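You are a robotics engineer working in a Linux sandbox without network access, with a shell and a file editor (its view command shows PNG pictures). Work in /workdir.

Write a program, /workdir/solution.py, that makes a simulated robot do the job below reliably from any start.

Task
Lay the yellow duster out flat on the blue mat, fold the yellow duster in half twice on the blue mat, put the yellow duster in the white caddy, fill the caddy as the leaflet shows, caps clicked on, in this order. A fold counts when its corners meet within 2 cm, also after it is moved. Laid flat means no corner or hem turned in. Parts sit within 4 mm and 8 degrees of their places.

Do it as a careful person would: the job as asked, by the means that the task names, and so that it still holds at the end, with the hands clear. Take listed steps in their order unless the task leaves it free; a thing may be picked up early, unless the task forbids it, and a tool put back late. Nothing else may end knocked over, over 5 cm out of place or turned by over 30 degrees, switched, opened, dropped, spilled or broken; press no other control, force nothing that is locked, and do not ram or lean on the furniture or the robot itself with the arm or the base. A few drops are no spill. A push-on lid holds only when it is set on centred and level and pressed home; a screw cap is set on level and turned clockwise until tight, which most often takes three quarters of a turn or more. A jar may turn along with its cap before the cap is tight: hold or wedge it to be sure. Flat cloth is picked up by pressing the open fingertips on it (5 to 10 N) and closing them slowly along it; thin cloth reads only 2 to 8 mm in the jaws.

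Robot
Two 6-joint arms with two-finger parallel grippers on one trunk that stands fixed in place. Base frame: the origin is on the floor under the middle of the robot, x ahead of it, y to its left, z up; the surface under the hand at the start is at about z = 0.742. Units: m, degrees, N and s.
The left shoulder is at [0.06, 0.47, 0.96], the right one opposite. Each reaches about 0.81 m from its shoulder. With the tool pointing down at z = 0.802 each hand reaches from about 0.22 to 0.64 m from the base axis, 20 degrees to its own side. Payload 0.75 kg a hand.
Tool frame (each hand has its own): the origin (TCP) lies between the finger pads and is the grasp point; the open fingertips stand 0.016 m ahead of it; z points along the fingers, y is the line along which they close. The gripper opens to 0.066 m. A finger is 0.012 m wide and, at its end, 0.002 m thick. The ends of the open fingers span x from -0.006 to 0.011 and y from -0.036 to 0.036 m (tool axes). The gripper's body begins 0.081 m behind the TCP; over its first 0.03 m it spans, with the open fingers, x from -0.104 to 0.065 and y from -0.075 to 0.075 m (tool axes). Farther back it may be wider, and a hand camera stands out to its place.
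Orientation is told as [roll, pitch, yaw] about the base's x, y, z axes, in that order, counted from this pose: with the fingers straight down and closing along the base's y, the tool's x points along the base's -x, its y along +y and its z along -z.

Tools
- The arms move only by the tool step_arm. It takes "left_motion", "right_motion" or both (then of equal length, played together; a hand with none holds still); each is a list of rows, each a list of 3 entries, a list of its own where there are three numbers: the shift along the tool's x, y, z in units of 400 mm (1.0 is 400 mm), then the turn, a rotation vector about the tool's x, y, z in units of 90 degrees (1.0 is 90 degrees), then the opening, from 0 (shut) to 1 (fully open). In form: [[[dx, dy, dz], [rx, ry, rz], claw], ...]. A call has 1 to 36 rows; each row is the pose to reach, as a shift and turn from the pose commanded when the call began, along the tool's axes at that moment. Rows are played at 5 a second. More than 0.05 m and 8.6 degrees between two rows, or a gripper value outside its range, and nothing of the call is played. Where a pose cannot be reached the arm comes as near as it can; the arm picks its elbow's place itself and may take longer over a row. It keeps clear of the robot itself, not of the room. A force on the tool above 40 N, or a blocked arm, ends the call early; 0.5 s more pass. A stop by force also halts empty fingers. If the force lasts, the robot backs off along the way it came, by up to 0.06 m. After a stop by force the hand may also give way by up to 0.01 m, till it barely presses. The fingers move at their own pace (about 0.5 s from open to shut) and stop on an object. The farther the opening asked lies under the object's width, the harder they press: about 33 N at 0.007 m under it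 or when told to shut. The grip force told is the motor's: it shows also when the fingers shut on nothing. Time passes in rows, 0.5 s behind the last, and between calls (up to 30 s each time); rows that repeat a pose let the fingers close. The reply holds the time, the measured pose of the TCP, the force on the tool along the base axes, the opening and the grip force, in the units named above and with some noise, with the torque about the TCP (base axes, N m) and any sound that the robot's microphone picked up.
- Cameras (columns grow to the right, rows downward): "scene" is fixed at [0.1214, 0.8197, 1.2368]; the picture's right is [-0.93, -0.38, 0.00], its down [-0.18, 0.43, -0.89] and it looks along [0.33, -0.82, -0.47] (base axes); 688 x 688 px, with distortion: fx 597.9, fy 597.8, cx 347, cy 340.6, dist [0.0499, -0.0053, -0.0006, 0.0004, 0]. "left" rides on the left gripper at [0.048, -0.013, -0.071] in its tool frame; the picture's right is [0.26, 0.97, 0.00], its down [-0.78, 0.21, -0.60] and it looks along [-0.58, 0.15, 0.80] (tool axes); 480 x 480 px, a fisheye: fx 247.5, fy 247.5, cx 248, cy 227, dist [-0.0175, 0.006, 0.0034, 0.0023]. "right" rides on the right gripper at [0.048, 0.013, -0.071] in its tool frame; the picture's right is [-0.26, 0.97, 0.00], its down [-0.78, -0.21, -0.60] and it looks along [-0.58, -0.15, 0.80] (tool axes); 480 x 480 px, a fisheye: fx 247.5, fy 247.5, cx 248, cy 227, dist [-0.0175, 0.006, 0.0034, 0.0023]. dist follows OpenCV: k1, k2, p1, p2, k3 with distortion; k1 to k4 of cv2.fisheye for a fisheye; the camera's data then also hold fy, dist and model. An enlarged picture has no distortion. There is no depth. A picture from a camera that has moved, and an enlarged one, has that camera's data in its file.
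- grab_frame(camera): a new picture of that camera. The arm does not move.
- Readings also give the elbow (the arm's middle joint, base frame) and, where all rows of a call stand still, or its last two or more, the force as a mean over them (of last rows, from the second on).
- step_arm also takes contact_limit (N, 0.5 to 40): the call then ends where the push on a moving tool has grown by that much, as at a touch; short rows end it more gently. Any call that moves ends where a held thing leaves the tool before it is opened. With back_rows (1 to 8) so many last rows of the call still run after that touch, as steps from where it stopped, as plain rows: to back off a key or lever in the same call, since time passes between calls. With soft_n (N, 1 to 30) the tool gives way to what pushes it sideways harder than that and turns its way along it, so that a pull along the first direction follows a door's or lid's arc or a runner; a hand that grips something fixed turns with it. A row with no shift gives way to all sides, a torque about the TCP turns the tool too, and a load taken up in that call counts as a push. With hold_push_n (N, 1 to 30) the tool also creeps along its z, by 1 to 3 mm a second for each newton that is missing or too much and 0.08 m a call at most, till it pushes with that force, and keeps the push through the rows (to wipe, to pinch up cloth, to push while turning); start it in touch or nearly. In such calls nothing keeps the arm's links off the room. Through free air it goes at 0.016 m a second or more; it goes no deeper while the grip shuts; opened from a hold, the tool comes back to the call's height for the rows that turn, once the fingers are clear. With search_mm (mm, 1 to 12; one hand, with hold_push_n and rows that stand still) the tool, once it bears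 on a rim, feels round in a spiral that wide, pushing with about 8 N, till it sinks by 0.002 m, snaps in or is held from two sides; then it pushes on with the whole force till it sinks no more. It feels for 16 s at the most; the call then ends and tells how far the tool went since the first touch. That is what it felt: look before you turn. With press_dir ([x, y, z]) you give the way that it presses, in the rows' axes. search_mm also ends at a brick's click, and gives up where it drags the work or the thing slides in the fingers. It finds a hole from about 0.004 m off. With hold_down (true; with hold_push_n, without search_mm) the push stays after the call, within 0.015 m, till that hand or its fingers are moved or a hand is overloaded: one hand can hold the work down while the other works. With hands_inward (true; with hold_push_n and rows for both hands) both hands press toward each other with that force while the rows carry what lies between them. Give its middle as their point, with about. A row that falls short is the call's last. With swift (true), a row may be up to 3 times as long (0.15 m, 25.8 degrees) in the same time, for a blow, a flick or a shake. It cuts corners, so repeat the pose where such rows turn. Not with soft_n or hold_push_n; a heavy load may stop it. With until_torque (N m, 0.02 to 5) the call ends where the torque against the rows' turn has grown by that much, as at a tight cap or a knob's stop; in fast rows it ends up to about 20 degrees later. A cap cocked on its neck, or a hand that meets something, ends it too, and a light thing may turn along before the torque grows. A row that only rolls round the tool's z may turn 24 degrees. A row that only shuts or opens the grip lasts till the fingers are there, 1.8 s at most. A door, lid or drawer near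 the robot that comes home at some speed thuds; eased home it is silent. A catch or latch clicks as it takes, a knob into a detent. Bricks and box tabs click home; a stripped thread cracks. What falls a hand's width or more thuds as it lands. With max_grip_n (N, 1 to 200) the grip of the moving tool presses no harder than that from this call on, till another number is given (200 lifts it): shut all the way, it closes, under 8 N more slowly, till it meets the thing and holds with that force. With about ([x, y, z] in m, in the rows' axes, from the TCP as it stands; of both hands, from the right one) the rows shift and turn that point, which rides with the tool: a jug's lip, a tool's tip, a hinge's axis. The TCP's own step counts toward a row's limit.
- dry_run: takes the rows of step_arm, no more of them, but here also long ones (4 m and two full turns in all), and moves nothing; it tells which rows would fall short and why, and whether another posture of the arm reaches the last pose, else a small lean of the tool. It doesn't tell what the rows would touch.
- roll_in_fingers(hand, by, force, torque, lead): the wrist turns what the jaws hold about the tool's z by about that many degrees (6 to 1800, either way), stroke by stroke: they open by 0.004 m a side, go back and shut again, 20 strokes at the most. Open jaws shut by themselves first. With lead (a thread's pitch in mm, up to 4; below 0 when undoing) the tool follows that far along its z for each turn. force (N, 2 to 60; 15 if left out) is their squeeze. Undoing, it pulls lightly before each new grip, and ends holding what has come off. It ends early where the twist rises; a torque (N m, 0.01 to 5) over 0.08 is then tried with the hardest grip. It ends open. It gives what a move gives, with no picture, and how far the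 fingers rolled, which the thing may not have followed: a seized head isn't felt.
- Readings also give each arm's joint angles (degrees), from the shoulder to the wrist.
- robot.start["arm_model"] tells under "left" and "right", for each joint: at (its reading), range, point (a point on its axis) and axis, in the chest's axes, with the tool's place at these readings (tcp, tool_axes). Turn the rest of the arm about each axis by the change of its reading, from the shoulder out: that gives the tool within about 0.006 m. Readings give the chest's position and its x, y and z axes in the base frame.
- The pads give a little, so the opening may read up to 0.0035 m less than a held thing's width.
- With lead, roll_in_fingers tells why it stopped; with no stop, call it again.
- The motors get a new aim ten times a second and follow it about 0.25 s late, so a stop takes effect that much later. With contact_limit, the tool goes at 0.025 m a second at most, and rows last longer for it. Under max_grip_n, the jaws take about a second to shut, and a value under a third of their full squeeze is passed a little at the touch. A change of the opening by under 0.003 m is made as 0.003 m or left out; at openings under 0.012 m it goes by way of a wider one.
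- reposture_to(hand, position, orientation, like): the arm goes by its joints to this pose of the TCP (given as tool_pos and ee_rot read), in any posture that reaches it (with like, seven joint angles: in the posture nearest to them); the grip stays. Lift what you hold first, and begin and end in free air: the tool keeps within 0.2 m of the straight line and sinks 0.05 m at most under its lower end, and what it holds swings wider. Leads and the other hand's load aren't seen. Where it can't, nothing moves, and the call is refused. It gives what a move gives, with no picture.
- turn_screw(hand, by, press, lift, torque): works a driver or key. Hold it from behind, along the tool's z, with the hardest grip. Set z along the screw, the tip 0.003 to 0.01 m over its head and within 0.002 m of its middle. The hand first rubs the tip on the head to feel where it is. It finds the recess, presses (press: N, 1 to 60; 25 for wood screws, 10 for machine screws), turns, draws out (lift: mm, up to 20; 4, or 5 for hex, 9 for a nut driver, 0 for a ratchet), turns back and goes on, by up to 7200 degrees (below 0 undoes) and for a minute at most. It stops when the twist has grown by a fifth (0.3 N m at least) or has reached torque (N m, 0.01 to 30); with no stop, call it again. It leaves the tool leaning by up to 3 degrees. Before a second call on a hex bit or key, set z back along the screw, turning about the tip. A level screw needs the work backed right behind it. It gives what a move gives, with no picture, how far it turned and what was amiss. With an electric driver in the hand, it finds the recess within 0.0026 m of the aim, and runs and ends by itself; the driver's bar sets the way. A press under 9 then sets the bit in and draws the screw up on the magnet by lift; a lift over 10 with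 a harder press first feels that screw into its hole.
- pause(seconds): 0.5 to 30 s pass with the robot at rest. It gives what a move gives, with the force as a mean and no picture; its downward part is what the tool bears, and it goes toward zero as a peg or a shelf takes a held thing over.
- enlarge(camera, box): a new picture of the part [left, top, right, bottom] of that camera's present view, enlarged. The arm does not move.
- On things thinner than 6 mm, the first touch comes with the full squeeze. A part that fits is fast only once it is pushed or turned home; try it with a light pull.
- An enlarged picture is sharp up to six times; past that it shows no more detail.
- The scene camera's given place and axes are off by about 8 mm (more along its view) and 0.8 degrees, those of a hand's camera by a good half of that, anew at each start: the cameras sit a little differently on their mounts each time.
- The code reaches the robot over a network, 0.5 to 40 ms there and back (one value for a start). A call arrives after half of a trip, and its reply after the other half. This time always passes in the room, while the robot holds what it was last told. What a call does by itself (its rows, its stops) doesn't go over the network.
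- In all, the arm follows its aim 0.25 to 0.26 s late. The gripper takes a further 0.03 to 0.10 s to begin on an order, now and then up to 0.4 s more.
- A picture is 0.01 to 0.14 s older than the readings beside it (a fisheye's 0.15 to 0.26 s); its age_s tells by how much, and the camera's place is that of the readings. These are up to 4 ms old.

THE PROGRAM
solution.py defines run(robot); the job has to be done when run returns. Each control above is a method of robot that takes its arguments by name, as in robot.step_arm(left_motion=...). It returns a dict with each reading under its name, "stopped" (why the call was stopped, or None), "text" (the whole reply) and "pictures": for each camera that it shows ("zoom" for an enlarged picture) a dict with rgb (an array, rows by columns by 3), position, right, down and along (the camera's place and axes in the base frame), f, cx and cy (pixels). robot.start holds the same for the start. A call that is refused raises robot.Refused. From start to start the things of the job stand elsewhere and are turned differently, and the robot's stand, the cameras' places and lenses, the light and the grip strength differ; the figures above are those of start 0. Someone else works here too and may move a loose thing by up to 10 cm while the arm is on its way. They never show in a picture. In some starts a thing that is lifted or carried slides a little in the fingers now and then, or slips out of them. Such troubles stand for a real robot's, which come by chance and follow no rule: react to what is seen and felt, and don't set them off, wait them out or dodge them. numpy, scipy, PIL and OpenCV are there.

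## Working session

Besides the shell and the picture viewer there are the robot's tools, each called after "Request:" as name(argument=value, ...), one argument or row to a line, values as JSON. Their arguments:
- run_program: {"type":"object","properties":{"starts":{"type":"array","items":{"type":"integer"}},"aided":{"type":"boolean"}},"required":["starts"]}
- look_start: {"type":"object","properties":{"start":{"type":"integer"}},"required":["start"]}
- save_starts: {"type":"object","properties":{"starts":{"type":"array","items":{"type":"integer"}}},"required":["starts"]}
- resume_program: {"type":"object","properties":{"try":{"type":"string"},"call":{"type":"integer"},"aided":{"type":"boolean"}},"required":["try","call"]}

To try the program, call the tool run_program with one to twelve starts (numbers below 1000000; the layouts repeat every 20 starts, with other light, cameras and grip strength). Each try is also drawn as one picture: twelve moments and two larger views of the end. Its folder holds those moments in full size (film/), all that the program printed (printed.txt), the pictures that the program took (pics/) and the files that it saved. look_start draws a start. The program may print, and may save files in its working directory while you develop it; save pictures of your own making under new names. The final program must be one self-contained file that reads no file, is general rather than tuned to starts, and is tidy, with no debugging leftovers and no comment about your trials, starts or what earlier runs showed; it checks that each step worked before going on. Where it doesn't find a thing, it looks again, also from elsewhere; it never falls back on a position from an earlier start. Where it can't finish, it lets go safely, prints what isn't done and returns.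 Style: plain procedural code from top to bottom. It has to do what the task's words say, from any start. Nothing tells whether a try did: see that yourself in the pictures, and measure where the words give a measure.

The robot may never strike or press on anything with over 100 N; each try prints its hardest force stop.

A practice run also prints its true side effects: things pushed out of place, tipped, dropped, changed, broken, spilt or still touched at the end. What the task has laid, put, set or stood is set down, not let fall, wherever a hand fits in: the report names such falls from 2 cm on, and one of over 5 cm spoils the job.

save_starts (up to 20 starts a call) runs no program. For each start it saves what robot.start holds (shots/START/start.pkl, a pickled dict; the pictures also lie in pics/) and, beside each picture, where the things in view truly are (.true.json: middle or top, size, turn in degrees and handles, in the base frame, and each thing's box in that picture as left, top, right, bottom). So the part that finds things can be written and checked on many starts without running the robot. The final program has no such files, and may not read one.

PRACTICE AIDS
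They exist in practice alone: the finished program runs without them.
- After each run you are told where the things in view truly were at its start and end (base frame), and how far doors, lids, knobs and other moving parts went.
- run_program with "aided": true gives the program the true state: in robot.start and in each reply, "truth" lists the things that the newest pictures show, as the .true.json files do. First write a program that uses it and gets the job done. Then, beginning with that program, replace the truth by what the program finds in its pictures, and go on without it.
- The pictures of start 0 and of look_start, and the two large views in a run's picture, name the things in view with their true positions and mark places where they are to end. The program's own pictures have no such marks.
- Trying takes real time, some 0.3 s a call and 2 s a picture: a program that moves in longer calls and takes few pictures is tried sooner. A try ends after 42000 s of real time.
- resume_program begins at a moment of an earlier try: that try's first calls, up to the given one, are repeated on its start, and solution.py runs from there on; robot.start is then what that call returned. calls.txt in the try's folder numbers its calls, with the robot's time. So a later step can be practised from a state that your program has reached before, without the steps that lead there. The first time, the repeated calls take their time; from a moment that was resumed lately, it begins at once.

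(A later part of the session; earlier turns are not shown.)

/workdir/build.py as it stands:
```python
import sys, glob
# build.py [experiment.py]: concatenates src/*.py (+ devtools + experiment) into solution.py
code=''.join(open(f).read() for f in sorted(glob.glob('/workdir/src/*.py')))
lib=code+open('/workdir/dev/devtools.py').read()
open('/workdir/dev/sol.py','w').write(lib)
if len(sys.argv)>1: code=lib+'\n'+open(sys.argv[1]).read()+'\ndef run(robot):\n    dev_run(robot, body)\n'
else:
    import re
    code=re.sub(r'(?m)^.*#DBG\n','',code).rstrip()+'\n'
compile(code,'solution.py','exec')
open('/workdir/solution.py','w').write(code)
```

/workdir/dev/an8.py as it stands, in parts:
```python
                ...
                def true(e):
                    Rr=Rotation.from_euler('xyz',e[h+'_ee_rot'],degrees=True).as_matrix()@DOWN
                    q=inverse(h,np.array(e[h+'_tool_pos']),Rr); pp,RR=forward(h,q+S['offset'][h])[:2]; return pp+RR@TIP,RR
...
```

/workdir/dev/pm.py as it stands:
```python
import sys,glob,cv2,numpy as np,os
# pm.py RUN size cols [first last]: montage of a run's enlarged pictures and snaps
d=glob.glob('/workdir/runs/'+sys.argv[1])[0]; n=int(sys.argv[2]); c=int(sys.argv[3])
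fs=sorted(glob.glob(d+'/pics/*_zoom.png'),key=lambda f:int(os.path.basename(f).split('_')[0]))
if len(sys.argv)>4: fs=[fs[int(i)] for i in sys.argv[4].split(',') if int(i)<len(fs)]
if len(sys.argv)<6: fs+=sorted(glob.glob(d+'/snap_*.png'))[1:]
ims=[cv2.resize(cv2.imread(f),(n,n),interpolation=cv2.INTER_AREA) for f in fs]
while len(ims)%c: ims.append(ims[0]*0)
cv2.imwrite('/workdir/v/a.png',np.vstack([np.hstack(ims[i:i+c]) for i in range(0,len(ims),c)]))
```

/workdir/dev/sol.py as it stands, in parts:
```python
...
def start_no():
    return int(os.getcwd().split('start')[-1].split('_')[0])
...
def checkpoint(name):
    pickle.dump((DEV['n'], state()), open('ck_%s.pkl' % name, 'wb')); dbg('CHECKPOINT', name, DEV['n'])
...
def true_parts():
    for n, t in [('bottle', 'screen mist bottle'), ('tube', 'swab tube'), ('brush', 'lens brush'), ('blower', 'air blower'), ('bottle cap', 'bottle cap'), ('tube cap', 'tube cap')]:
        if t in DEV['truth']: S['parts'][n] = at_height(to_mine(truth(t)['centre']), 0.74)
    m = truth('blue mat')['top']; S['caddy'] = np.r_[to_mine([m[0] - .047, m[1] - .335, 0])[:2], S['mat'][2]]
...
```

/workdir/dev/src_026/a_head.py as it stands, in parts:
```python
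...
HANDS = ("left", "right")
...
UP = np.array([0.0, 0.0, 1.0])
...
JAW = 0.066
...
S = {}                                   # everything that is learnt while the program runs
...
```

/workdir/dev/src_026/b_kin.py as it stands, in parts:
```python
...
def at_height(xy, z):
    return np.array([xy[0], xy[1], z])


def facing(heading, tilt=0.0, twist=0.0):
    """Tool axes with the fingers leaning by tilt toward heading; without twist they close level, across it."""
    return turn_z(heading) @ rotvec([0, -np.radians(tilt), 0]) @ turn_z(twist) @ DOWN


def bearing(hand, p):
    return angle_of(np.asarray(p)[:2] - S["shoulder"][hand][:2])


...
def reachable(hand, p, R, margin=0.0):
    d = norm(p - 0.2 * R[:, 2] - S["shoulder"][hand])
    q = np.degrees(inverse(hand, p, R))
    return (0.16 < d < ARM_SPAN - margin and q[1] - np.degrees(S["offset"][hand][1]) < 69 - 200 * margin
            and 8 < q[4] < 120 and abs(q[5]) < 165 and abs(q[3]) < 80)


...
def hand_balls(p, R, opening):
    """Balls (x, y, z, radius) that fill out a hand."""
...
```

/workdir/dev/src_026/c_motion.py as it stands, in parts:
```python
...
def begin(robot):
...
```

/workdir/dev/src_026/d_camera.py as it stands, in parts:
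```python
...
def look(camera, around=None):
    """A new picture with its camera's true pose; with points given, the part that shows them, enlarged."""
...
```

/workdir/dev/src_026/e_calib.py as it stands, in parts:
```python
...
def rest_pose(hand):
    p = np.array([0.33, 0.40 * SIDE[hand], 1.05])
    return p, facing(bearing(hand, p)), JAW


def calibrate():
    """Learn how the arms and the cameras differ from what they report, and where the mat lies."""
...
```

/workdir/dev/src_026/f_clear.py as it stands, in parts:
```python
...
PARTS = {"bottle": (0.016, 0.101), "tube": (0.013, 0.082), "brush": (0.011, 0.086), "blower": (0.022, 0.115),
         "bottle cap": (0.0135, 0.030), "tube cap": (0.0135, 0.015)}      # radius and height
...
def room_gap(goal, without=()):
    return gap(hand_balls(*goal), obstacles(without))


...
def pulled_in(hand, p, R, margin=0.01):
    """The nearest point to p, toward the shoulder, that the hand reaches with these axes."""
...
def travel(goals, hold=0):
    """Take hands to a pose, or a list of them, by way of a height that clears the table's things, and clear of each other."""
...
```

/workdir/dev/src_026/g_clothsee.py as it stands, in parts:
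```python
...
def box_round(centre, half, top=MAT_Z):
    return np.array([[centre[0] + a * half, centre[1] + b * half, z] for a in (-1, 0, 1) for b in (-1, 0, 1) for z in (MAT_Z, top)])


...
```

View /workdir/v/a.png

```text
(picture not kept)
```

```bash
cd /workdir; cat > dev/p2.py <<'E'
import json,glob,numpy as np,cv2
ims=[]
for s in range(20):
    T={}
    for f in glob.glob(f'shots/{s}/pics/*.true.json'):
        for t in json.load(open(f))['things']:
            T[t['name']+('2' if t['name']=='white caddy' and 'centre' in t else '')]=dict(t,cam=f.split('_')[-1][:-10]) if 'scene' in f or t['name'] not in T else T[t['name']]
    m=np.array(T['blue mat']['top'])
    print(s,m[:2],T['blue mat']['yaw'],'cad',(np.array(T['white caddy2']['centre'])-m).round(3)[:2],T['white caddy2']['yaw'],T['white caddy2']['size'],
      ' '.join('%s(%.2f,%.2f)%d/%d'%(n[:2]+n.split()[-1][:3],*T[n]['centre'][:2],T[n]['size'][0]*1000,T[n]['size'][2]*1000) if n in T else n+'?' for n in ['screen mist bottle','swab tube','lens brush','air blower','bottle cap','tube cap']))
    im=cv2.imread(f'shots/{s}/pics/000_scene.png')
    b=[t for t in json.load(open(f'shots/{s}/pics/000_scene.true.json'))['things'] if t['name']=='white caddy' and 'box' in t]
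    if b:
        l,t,r,bt=b[0]['box']; c=((l+r)//2,(t+bt)//2); h=max(r-l,bt-t)//2+8
        ims.append(cv2.resize(cv2.getRectSubPix(im,(2*h,2*h),c),(300,300),interpolation=cv2.INTER_CUBIC))
    else: ims.append(np.zeros((300,300,3),np.uint8))
cv2.imwrite('v/a.png',np.vstack([np.hstack(ims[i:i+5]) for i in range(0,20,5)]))
E
python3 dev/p2.py
```

```text
Traceback (most recent call last):
  File "/workdir/dev/p2.py", line 9, in <module>
    print(s,m[:2],T['blue mat']['yaw'],'cad',(np.array(T['white caddy2']['centre'])-m).round(3)[:2],T['white caddy2']['yaw'],T['white caddy2']['size'],
                                                       ~~~~~~~~~~~~~~~~~^^^^^^^^^^
KeyError: 'centre'
```

View /workdir/v/a.png

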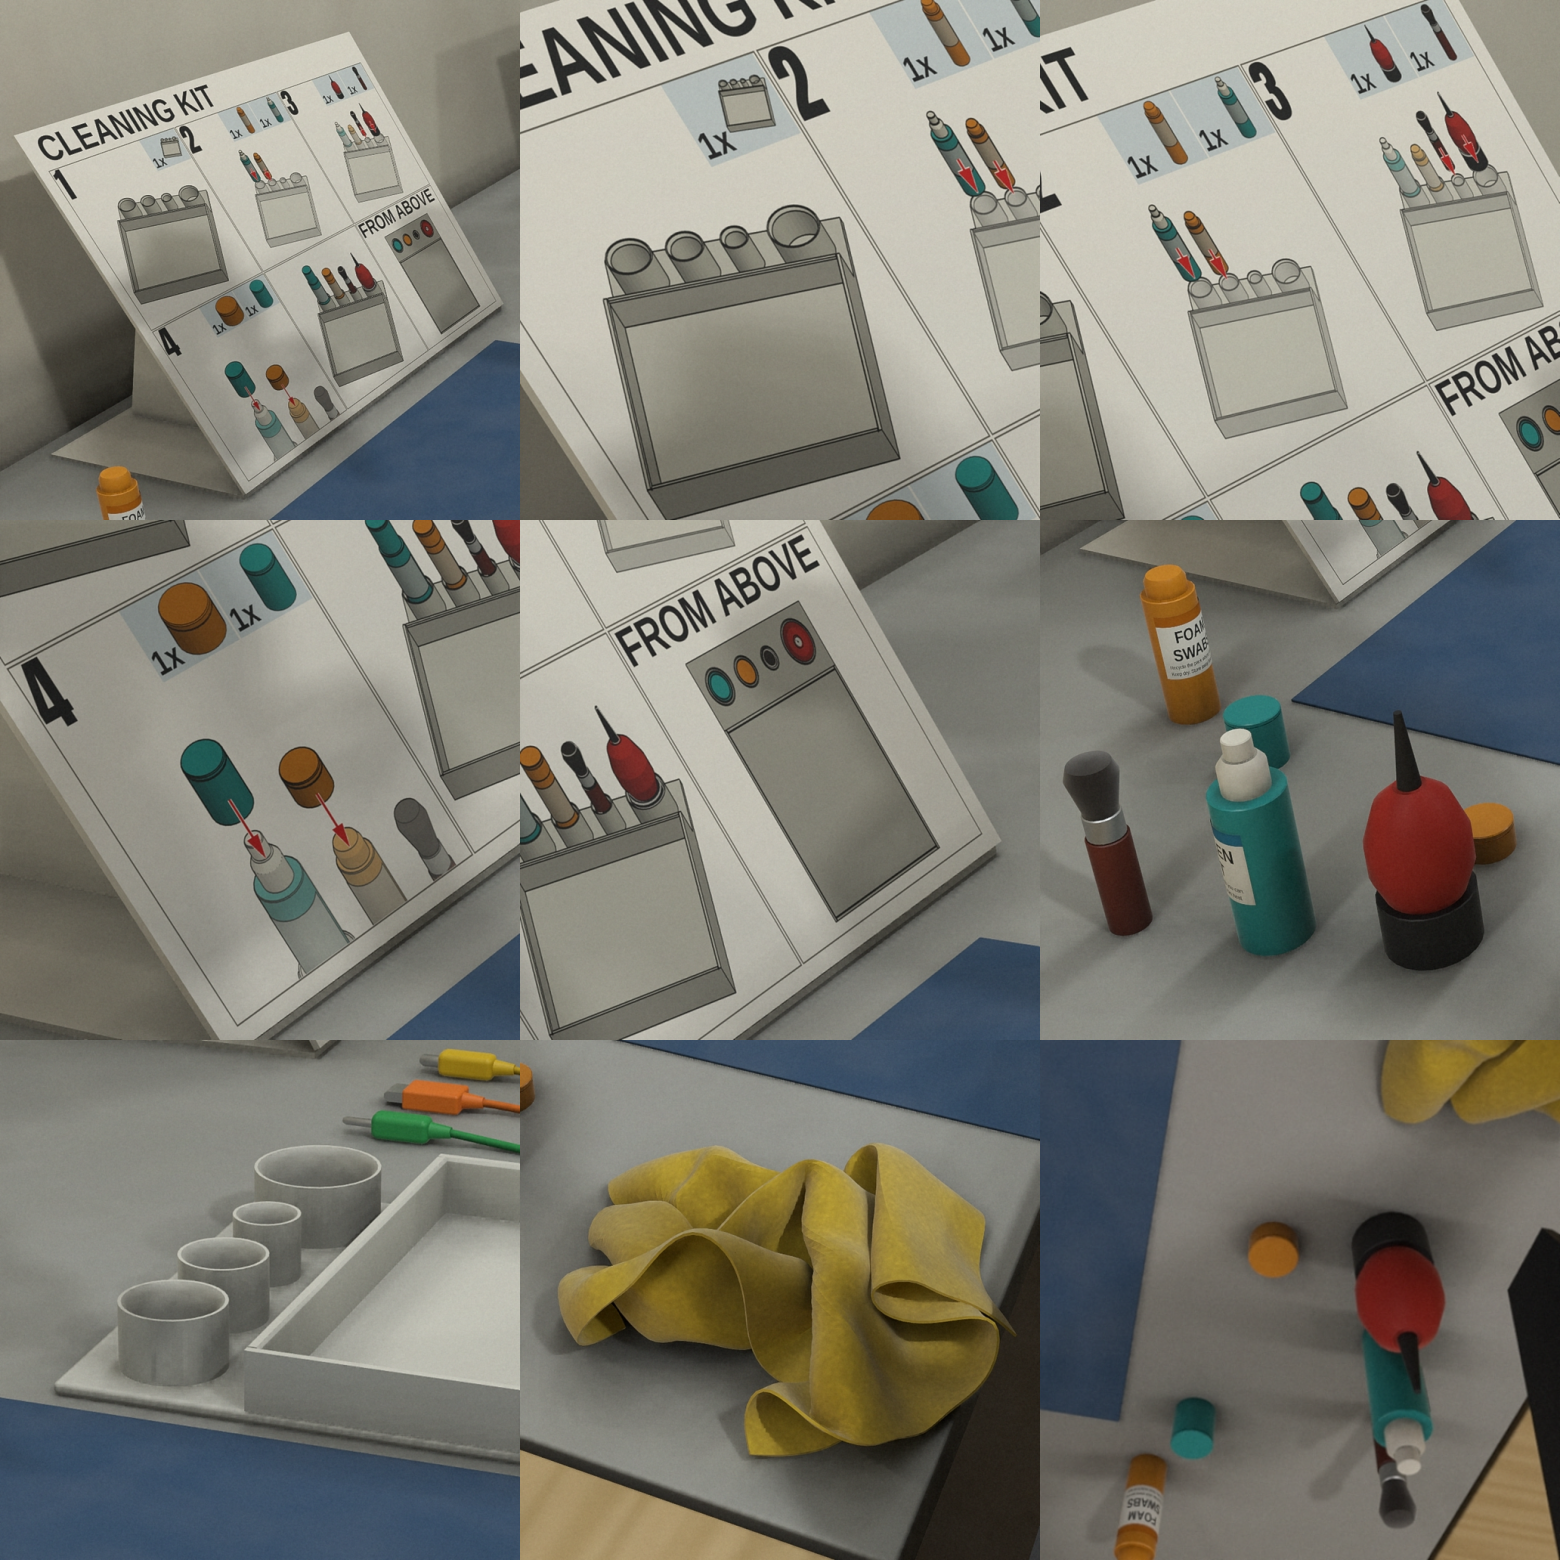

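```bash
cd /workdir; cat > dev/p2.py <<'E'
import json,glob,numpy as np,cv2
ims=[]
for s in range(20):
    T={}
    for f in glob.glob(f'shots/{s}/pics/*.true.json'):
        for t in json.load(open(f))['things']:
            T[t['name']+('2' if t['name']=='white caddy' and 'centre' in t else '')]=t
    m=np.array(T['blue mat']['top']); c=T.get('white caddy2',{'centre':m,'yaw':0})
    print(s,m[:2],T['blue mat']['yaw'],'cad',(np.array(c['centre'])-m).round(3)[:2],c['yaw'],
      ' '.join('%s(%.2f,%.2f)%d/%d'%(n[:2]+n.split()[-1][:3],*T[n]['centre'][:2],T[n]['size'][0]*1000,T[n]['size'][2]*1000) if n in T else n+'?' for n in ['screen mist bottle','swab tube','lens brush','air blower','bottle cap','tube cap']))
    im=cv2.imread(f'shots/{s}/pics/000_scene.png')
    b=[t for t in json.load(open(f'shots/{s}/pics/000_scene.true.json'))['things'] if t['name']=='white caddy' and 'box' in t]
    if b:
        l,t,r,bt=b[0]['box']; c=((l+r)//2,(t+bt)//2); h=max(r-l,bt-t)//2+8
        ims.append(cv2.resize(cv2.getRectSubPix(im,(2*h,2*h),c),(240,240),interpolation=cv2.INTER_CUBIC))
    else: ims.append(np.zeros((240,240,3),np.uint8))
cv2.imwrite('v/a.png',np.vstack([np.hstack(ims[i:i+5]) for i in range(0,20,5)]))
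E
python3 dev/p2.py
```

```text
0 [0.466 0.01 ] -90.0 cad [-0.01  -0.335] -90.0 scbot(0.57,0.38)32/101 swtub(0.73,0.25)26/82 lebru(0.64,0.39)22/86 aiblo(0.51,0.35)44/115 bocap(0.67,0.27)27/30 tucap(0.52,0.29)27/15
1 [0.566 0.11 ] -90.0 cad [-0.01  -0.335] -90.0 scbot(0.57,0.40)32/101 swtub(0.65,0.43)26/82 lebru(0.65,0.49)22/86 aiblo(0.76,0.53)44/115 bocap(0.67,0.37)27/30 tucap(0.74,0.43)27/15
2 [0.466 0.11 ] -90.0 cad [-0.01  -0.335] -90.0 scbot(0.65,0.47)32/101 swtub(0.57,0.37)26/82 lebru(0.63,0.33)22/86 aiblo(0.49,0.48)44/115 bocap(0.54,0.46)27/30 tucap(0.51,0.37)27/15
3 [ 0.566 -0.04 ] -90.0 cad [-0.01  -0.335] -90.0 scbot(0.76,0.31)32/101 swtub(0.64,0.29)26/82 lebru(0.56,0.21)22/86 aiblo(0.57,0.41)44/115 bocap(0.63,0.34)27/30 tucap(0.56,0.30)27/15
4 [0.516 0.01 ] -90.0 cad [0. 0.] 0 scbot(0.61,0.28)32/101 swtub(0.45,0.26)26/82 lebru(0.52,0.33)22/86 aiblo(0.71,0.34)44/115 bocap(0.64,0.37)27/30 tucap(0.58,0.41)27/15
5 [0.466 0.11 ] -90.0 cad [-0.01  -0.335] -90.0 scbot(0.72,0.38)32/101 swtub(0.51,0.46)26/82 lebru(0.67,0.54)22/86 aiblo(0.59,0.38)44/115 bocap(0.57,0.47)27/30 tucap(0.45,0.39)27/15
6 [ 0.516 -0.04 ] -90.0 cad [0. 0.] 0 scbot(0.70,0.26)32/101 swtub(0.56,0.23)26/82 lebru(0.52,0.29)22/86 aiblo(0.62,0.23)44/115 bocap(0.70,0.36)27/30 tucap(0.59,0.30)27/15
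7 [0.466 0.01 ] -90.0 cad [0. 0.] 0 scbot(0.48,0.28)32/101 swtub(0.52,0.39)26/82 lebru(0.68,0.23)22/86 aiblo(0.57,0.28)44/115 bocap(0.71,0.37)27/30 tucap(0.58,0.38)27/15
8 [ 0.466 -0.09 ] -90.0 cad [-0.01  -0.335] -90.0 scbot(0.67,0.31)32/101 swtub(0.47,0.20)26/82 lebru(0.62,0.32)22/86 aiblo(0.60,0.25)44/115 bocap(0.71,0.25)27/30 tucap(0.58,0.16)27/15
9 [0.516 0.01 ] -90.0 cad [0. 0.] 0 scbot(0.62,0.29)32/101 swtub(0.72,0.29)26/82 lebru(0.51,0.35)22/86 aiblo(0.70,0.42)44/115 bocap(0.60,0.41)27/30 tucap(0.54,0.30)27/15
10 [0.466 0.01 ] -90.0 cad [-0.01  -0.335] -90.0 scbot(0.54,0.33)32/101 swtub(0.54,0.44)26/82 lebru(0.73,0.36)22/86 aiblo(0.65,0.29)44/115 bocap(0.46,0.35)27/30 tucap(0.66,0.44)27/15
11 [0.466 0.01 ] -90.0 cad [0. 0.] 0 scbot(0.46,0.29)32/101 swtub(0.70,0.36)26/82 lebru(0.71,0.27)22/86 aiblo(0.58,0.29)44/115 bocap(0.38,0.45)27/30 tucap(0.52,0.39)27/15
12 [0.466 0.11 ] -90.0 cad [-0.01  -0.335] -90.0 scbot(0.48,0.44)32/101 swtub(0.63,0.50)26/82 lebru(0.70,0.44)22/86 aiblo(0.56,0.44)44/115 bocap(0.73,0.33)27/30 tucap(0.55,0.36)27/15
13 [0.466 0.01 ] -90.0 cad [-0.01  -0.335] -90.0 scbot(0.53,0.28)32/101 swtub(0.59,0.27)26/82 lebru(0.48,0.31)22/86 aiblo(0.53,0.37)44/115 bocap(0.68,0.42)27/30 tucap(0.47,0.26)27/15
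14 [ 0.466 -0.09 ] -90.0 cad [-0.01  -0.335] -90.0 scbot(0.55,0.34)32/101 swtub(0.78,0.23)26/82 lebru(0.60,0.19)22/86 aiblo(0.49,0.25)44/115 bocap(0.70,0.24)27/30 tucap(0.61,0.28)27/15
15 [0.466 0.01 ] -90.0 cad [-0.01  -0.335] -90.0 scbot(0.55,0.27)32/101 swtub(0.55,0.33)26/82 lebru(0.70,0.27)22/86 aiblo(0.76,0.34)44/115 bocap(0.45,0.41)27/30 tucap(0.50,0.32)27/15
16 [0.466 0.01 ] -90.0 cad [-0.01  -0.335] -90.0 scbot(0.71,0.27)32/101 swtub(0.54,0.34)26/82 lebru(0.66,0.33)22/86 aiblo(0.74,0.38)44/115 bocap(0.55,0.27)27/30 tucap(0.47,0.39)27/15
17 [ 0.516 -0.04 ] -90.0 cad [0. 0.] 0 scbot(0.61,0.23)32/101 swtub(0.74,0.23)26/82 lebru(0.69,0.31)22/86 aiblo(0.53,0.38)44/115 bocap(0.50,0.30)27/30 tucap(0.67,0.26)27/15
18 [0.516 0.06 ] -90.0 cad [0. 0.] 0 scbot(0.71,0.45)32/101 swtub(0.56,0.33)26/82 lebru(0.60,0.42)22/86 aiblo(0.52,0.18)44/115 bocap(0.62,0.32)27/30 tucap(0.76,0.38)27/15
19 [0.516 0.01 ] -90.0 cad [-0.01  -0.335] -90.0 scbot(0.75,0.28)32/101 swtub(0.78,0.39)26/82 lebru(0.45,0.44)22/86 aiblo(0.54,0.40)44/115 bocap(0.73,0.35)27/30 tucap(0.68,0.25)27/15
```

View /workdir/v/a.png

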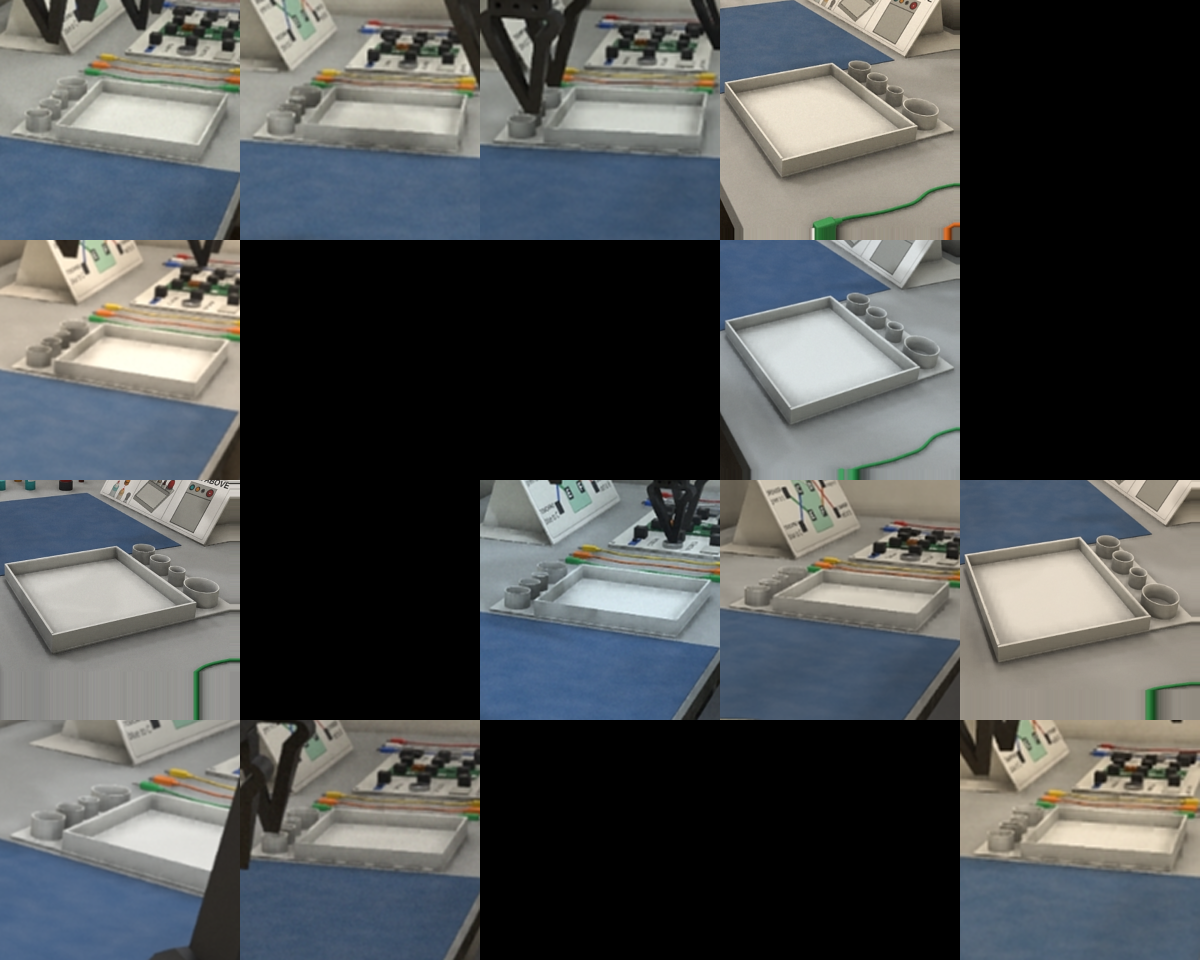

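```bash
cd /workdir; cat > dev/e8.py <<'E'
def eye(hand, target, back, heading, tilt):
    R = facing(heading, tilt); p = np.asarray(target) - back * R[:, 2]
    return pulled_in(hand, p, R), R, JAW
def body(robot):
    begin(robot); calibrate(); true_parts(); checkpoint('cal'); m = S['mat']
    zone = m[:2] + [0.1, 0.33]; cad = m[:2] + [-0.01, -0.335]; wells = at_height(m[:2] + [0.1, -0.335], 0.77)
    look('scene', box_round(zone, 0.24, 0.86)); look('scene', box_round(cad, 0.16, 0.8))
    for (sh, z, t), (sh2, z2, t2) in zip((([-0.10, 0.08], 1.08, 10), ([-0.08, -0.16], 1.03, 10)), (([-0.02, 0], 1.05, 5), ([0.06, 0.03], 0.93, 10))):
        p, q = at_height(zone + sh, z), at_height(cad + sh2, z2)
        R, Q = facing(bearing('left', zone + sh * np.array([1, -1])), t), facing(bearing('right', q), t2)
        travel({'left': (pulled_in('left', p, R), R, JAW), 'right': (pulled_in('right', q, Q), Q, JAW)}, hold=1)
        look('left', box_round(zone, 0.22, 0.86)); look('right', box_round(cad, 0.17) if z2 > 1 else box_round(wells, 0.11, 0.77))
    for i, (name, foot) in enumerate(S['parts'].items()):
        w = wells + [0, [0.078, 0.03, -0.015, -0.072, 0.05, -0.04][i], 0]
        for tilt in ((35,) if start_no() != 1200 else (20, 55)):
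            back = 0.03
            while True:
                g = eye('left', foot + PARTS[name][1] * 0.6 * UP, back, bearing('left', foot), tilt)
                if (hand_balls(*g)[:, 2] - hand_balls(*g)[:, 3]).min() > 0.82 and room_gap(g) > 0.02 and reachable('left', *g[:2]): break
                back += 0.01
                if back > 0.25: break
            r = eye('right', w, 0.06, bearing('right', w) + [0, 20, 35, -20, 10, 30][i], [35, 30, 35, 30, 10, 20][i])
            travel({'left': g, 'right': r}, hold=1)
            look('left', box_round(foot, 0.03, 0.75 + PARTS[name][1])); look('right', box_round(w, 0.06, 0.77))
    travel({h: rest_pose(h) for h in HANDS})
E
python3 build.py dev/e8.py
```

```text
(no output)
```

Request:
run_program(
  starts=[1200,1301,1414,1518,1613,1719],
  aided=true,
)

```text
start 1200: the program ran to its end; ended at 64 s after 89 calls; force stops 0; side effects: none; picture: runs/027_start1200/film.png
truly, at the start (base frame, m): yellow duster middle [0.327, 0.369, 0.758], its own corners [[0.385, 0.414, 0.741], [0.435, 0.328, 0.741], [0.224, 0.361, 0.745], [0.305, 0.459, 0.746]], 26% lying open; blue mat top [0.466, 0.01, 0.742], turned -90.0 degrees; white caddy top [0.419, -0.325, 0.745], turned -90.0 degrees; screen mist bottle middle [0.575, 0.375, 0.79], turned 123.0 degrees; swab tube middle [0.727, 0.25, 0.781], turned -96.0 degrees; lens brush middle [0.638, 0.394, 0.783], turned -24.0 degrees; air blower middle [0.509, 0.355, 0.797], turned -179.0 degrees; bottle cap middle [0.666, 0.273, 0.755], turned -170.0 degrees; tube cap middle [0.523, 0.292, 0.747], turned -34.0 degrees; white caddy middle [0.456, -0.325, 0.755], turned -90.0 degrees
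truly, at the end (base frame, m): yellow duster middle [0.327, 0.369, 0.758], its own corners [[0.385, 0.414, 0.741], [0.435, 0.328, 0.741], [0.224, 0.361, 0.745], [0.305, 0.459, 0.746]], 26% lying open; blue mat top [0.466, 0.01, 0.742], turned -90.0 degrees; white caddy top [0.419, -0.325, 0.745], turned -90.0 degrees; screen mist bottle middle [0.575, 0.375, 0.79], turned 123.0 degrees; swab tube middle [0.727, 0.25, 0.781], turned -96.0 degrees; lens brush middle [0.638, 0.394, 0.783], turned -24.0 degrees; air blower middle [0.509, 0.355, 0.797], turned -179.0 degrees; bottle cap middle [0.666, 0.273, 0.755], turned -170.0 degrees; tube cap middle [0.523, 0.292, 0.747], turned -34.0 degrees

start 1301: the program ran to its end; ended at 46 s after 51 calls; force stops 0; side effects: none; picture: runs/027_start1301/film.png
truly, at the start (base frame, m): yellow duster middle [0.426, 0.451, 0.761], its own corners [[0.469, 0.486, 0.741], [0.521, 0.429, 0.743], [0.393, 0.472, 0.794], [0.363, 0.538, 0.742]], 19% lying open; blue mat top [0.566, 0.11, 0.742], turned -90.0 degrees; white caddy top [0.519, -0.225, 0.745], turned -90.0 degrees; screen mist bottle middle [0.572, 0.397, 0.79], turned 58.0 degrees; swab tube middle [0.649, 0.429, 0.781], turned -156.0 degrees; lens brush middle [0.647, 0.492, 0.783], turned -173.0 degrees; air blower middle [0.758, 0.528, 0.797], turned -164.0 degrees; bottle cap middle [0.671, 0.367, 0.755], turned 152.0 degrees; tube cap middle [0.742, 0.429, 0.747], turned -61.0 degrees; white caddy middle [0.556, -0.225, 0.755], turned -90.0 degrees
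truly, at the end (base frame, m): yellow duster middle [0.426, 0.451, 0.761], its own corners [[0.469, 0.486, 0.741], [0.521, 0.429, 0.743], [0.393, 0.472, 0.794], [0.363, 0.538, 0.742]], 19% lying open; blue mat top [0.566, 0.11, 0.742], turned -90.0 degrees; white caddy top [0.519, -0.225, 0.745], turned -90.0 degrees; screen mist bottle middle [0.572, 0.397, 0.79], turned 58.0 degrees; swab tube middle [0.649, 0.429, 0.781], turned -156.0 degrees; lens brush middle [0.647, 0.492, 0.783], turned -173.0 degrees; air blower middle [0.758, 0.528, 0.797], turned -164.0 degrees; bottle cap middle [0.671, 0.367, 0.755], turned 152.0 degrees; tube cap middle [0.742, 0.429, 0.747], turned -61.0 degrees; green plug middle [0.412, -0.42, 0.745], turned -90.0 degrees; orange plug middle [0.414, -0.465, 0.744], turned -90.0 degrees; yellow plug middle [0.414, -0.51, 0.745], turned -90.0 degrees; green lead middle [0.546, -0.421, 0.742]; orange lead middle [0.546, -0.465, 0.742]; yellow lead middle [0.546, -0.51, 0.742]; white caddy middle [0.556, -0.225, 0.755], turned -90.0 degrees

start 1414: the program ran to its end; ended at 47 s after 51 calls; force stops 0; side effects: none; picture: runs/027_start1414/film.png
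truly, at the start (base frame, m): yellow duster middle [0.344, 0.231, 0.762], its own corners [[0.392, 0.272, 0.741], [0.441, 0.188, 0.741], [0.317, 0.243, 0.795], [0.328, 0.332, 0.741]], 21% lying open; blue mat top [0.466, -0.09, 0.742], turned -90.0 degrees; white caddy top [0.419, -0.425, 0.745], turned -90.0 degrees; screen mist bottle middle [0.552, 0.344, 0.79], turned -71.0 degrees; swab tube middle [0.777, 0.228, 0.781], turned 135.0 degrees; lens brush middle [0.6, 0.192, 0.783], turned -119.0 degrees; air blower middle [0.486, 0.246, 0.797], turned -171.0 degrees; bottle cap middle [0.696, 0.239, 0.755], turned -151.0 degrees; tube cap middle [0.609, 0.275, 0.747], turned -159.0 degrees
truly, at the end (base frame, m): yellow duster middle [0.344, 0.231, 0.762], its own corners [[0.392, 0.272, 0.741], [0.441, 0.188, 0.741], [0.317, 0.243, 0.795], [0.328, 0.332, 0.741]], 21% lying open; blue mat top [0.466, -0.09, 0.742], turned -90.0 degrees; white caddy top [0.419, -0.425, 0.745], turned -90.0 degrees; screen mist bottle middle [0.552, 0.344, 0.79], turned -71.0 degrees; swab tube middle [0.777, 0.228, 0.781], turned 135.0 degrees; lens brush middle [0.6, 0.192, 0.783], turned -119.0 degrees; air blower middle [0.486, 0.246, 0.797], turned -171.0 degrees; bottle cap middle [0.696, 0.239, 0.755], turned -151.0 degrees; tube cap middle [0.609, 0.275, 0.747], turned -159.0 degrees; white caddy middle [0.456, -0.425, 0.755], turned -90.0 degrees; green plug middle [0.312, -0.62, 0.745], turned -90.0 degrees; green lead middle [0.446, -0.621, 0.742]; orange plug middle [0.314, -0.665, 0.744], turned -90.0 degrees; orange lead middle [0.446, -0.665, 0.742]; yellow plug middle [0.314, -0.71, 0.745], turned -90.0 degrees

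start 1518: the program ran to its end; ended at 44 s after 51 calls; force stops 0; side effects: none; picture: runs/027_start1518/film.png
truly, at the start (base frame, m): yellow duster middle [0.383, 0.427, 0.762], its own corners [[0.428, 0.474, 0.741], [0.484, 0.412, 0.749], [0.354, 0.445, 0.794], [0.36, 0.485, 0.741]], 19% lying open; blue mat top [0.516, 0.06, 0.742], turned -90.0 degrees; white caddy top [0.469, -0.275, 0.745], turned -90.0 degrees; screen mist bottle middle [0.712, 0.445, 0.79], turned -162.0 degrees; swab tube middle [0.558, 0.332, 0.781], turned 174.0 degrees; lens brush middle [0.601, 0.416, 0.783], turned 165.0 degrees; air blower middle [0.519, 0.178, 0.799], turned 40.0 degrees; bottle cap middle [0.625, 0.319, 0.755], turned -180.0 degrees; tube cap middle [0.758, 0.378, 0.747], turned 131.0 degrees; white caddy middle [0.506, -0.275, 0.755], turned -90.0 degrees
truly, at the end (base frame, m): yellow duster middle [0.383, 0.427, 0.762], its own corners [[0.428, 0.474, 0.741], [0.484, 0.412, 0.749], [0.354, 0.445, 0.794], [0.36, 0.485, 0.741]], 19% lying open; blue mat top [0.516, 0.06, 0.742], turned -90.0 degrees; white caddy top [0.469, -0.275, 0.745], turned -90.0 degrees; screen mist bottle middle [0.712, 0.445, 0.79], turned -162.0 degrees; swab tube middle [0.558, 0.332, 0.781], turned 174.0 degrees; lens brush middle [0.601, 0.416, 0.783], turned 165.0 degrees; air blower middle [0.519, 0.178, 0.799], turned 40.0 degrees; bottle cap middle [0.625, 0.319, 0.755], turned -180.0 degrees; tube cap middle [0.758, 0.378, 0.747], turned 131.0 degrees; green plug middle [0.362, -0.47, 0.745], turned -90.0 degrees; orange plug middle [0.365, -0.515, 0.744], turned -90.0 degrees; yellow plug middle [0.364, -0.56, 0.745], turned -90.0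 degrees; green lead middle [0.496, -0.47, 0.742]; orange lead middle [0.496, -0.515, 0.742]; white caddy middle [0.506, -0.275, 0.755], turned -90.0 degrees; yellow lead middle [0.496, -0.56, 0.742]

start 1613: the program ran to its end; ended at 46 s after 51 calls; force stops 0; side effects: none; picture: runs/027_start1613/film.png
truly, at the start (base frame, m): yellow duster middle [0.328, 0.327, 0.764], its own corners [[0.377, 0.401, 0.741], [0.425, 0.31, 0.744], [0.326, 0.356, 0.798], [0.309, 0.413, 0.741]], 19% lying open; blue mat top [0.466, 0.01, 0.742], turned -90.0 degrees; white caddy top [0.419, -0.325, 0.745], turned -90.0 degrees; screen mist bottle middle [0.534, 0.283, 0.79], turned 88.0 degrees; swab tube middle [0.594, 0.273, 0.781], turned -105.0 degrees; lens brush middle [0.483, 0.314, 0.783], turned -111.0 degrees; air blower middle [0.532, 0.375, 0.797], turned 111.0 degrees; bottle cap middle [0.677, 0.417, 0.755], turned -26.0 degrees; tube cap middle [0.474, 0.258, 0.747], turned -78.0 degrees; white caddy middle [0.456, -0.325, 0.755], turned -90.0 degrees
truly, at the end (base frame, m): yellow duster middle [0.328, 0.327, 0.764], its own corners [[0.377, 0.401, 0.741], [0.425, 0.31, 0.744], [0.326, 0.356, 0.798], [0.309, 0.413, 0.741]], 19% lying open; blue mat top [0.466, 0.01, 0.742], turned -90.0 degrees; white caddy top [0.419, -0.325, 0.745], turned -90.0 degrees; screen mist bottle middle [0.534, 0.283, 0.79], turned 88.0 degrees; swab tube middle [0.594, 0.273, 0.781], turned -105.0 degrees; lens brush middle [0.483, 0.314, 0.783], turned -111.0 degrees; air blower middle [0.532, 0.375, 0.797], turned 111.0 degrees; bottle cap middle [0.677, 0.417, 0.755], turned -26.0 degrees; tube cap middle [0.474, 0.258, 0.747], turned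 -78.0 degrees; green plug middle [0.312, -0.52, 0.745], turned -90.0 degrees; white caddy middle [0.456, -0.325, 0.755], turned -90.0 degrees; orange plug middle [0.315, -0.565, 0.744], turned -90.0 degrees; green lead middle [0.446, -0.52, 0.742]; yellow plug middle [0.314, -0.61, 0.745], turned -90.0 degrees; orange lead middle [0.446, -0.565, 0.742]; yellow lead middle [0.446, -0.61, 0.742]

start 1719: the program ran to its end; ended at 45 s after 51 calls; force stops 0; side effects: none; picture: runs/027_start1719/film.png
truly, at the start (base frame, m): yellow duster middle [0.394, 0.33, 0.758], its own corners [[0.465, 0.402, 0.741], [0.509, 0.319, 0.741], [0.327, 0.32, 0.741], [0.37, 0.417, 0.741]], 27% lying open; blue mat top [0.516, 0.01, 0.742], turned -90.0 degrees; white caddy top [0.469, -0.325, 0.745], turned -90.0 degrees; screen mist bottle middle [0.748, 0.286, 0.79], turned 86.0 degrees; swab tube middle [0.784, 0.387, 0.781], turned 178.0 degrees; lens brush middle [0.451, 0.441, 0.783], turned -15.0 degrees; air blower middle [0.543, 0.404, 0.797], turned -31.0 degrees; bottle cap middle [0.726, 0.35, 0.755], turned 53.0 degrees; tube cap middle [0.676, 0.254, 0.747], turned 93.0 degrees
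truly, at the end (base frame, m): yellow duster middle [0.394, 0.33, 0.758], its own corners [[0.465, 0.402, 0.741], [0.509, 0.319, 0.741], [0.327, 0.32, 0.741], [0.37, 0.417, 0.741]], 27% lying open; blue mat top [0.516, 0.01, 0.742], turned -90.0 degrees; white caddy top [0.469, -0.325, 0.745], turned -90.0 degrees; screen mist bottle middle [0.748, 0.286, 0.79], turned 86.0 degrees; swab tube middle [0.784, 0.387, 0.781], turned 178.0 degrees; lens brush middle [0.451, 0.441, 0.783], turned -15.0 degrees; air blower middle [0.543, 0.404, 0.797], turned -31.0 degrees; bottle cap middle [0.726, 0.35, 0.755], turned 53.0 degrees; tube cap middle [0.676, 0.254, 0.747], turned 93.0 degrees; green plug middle [0.362, -0.52, 0.745], turned -90.0 degrees; orange plug middle [0.365, -0.565, 0.744], turned -90.0 degrees; white caddy middle [0.506, -0.325, 0.755], turned -90.0 degrees; green lead middle [0.496, -0.52, 0.742]; yellow plug middle [0.364, -0.61, 0.745], turned -90.0 degrees; orange lead middle [0.496, -0.565, 0.742]; yellow lead middle [0.496, -0.61, 0.742]
```

```bash
cd /workdir; tail -n1 runs/027_*/dbg.txt | grep wall; python3 dev/pm.py '027_start1200' 300 6 0,1,2,3,4,5,6,8,10,12,14,16,18,20,22,24,26,28,7,11,15,19,23,27 x
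```

```text
[89 64s] wall 178
[51 46s] wall 130
[51 47s] wall 130
[51 44s] wall 125
[51 46s] wall 132
[51 45s] wall 131
```

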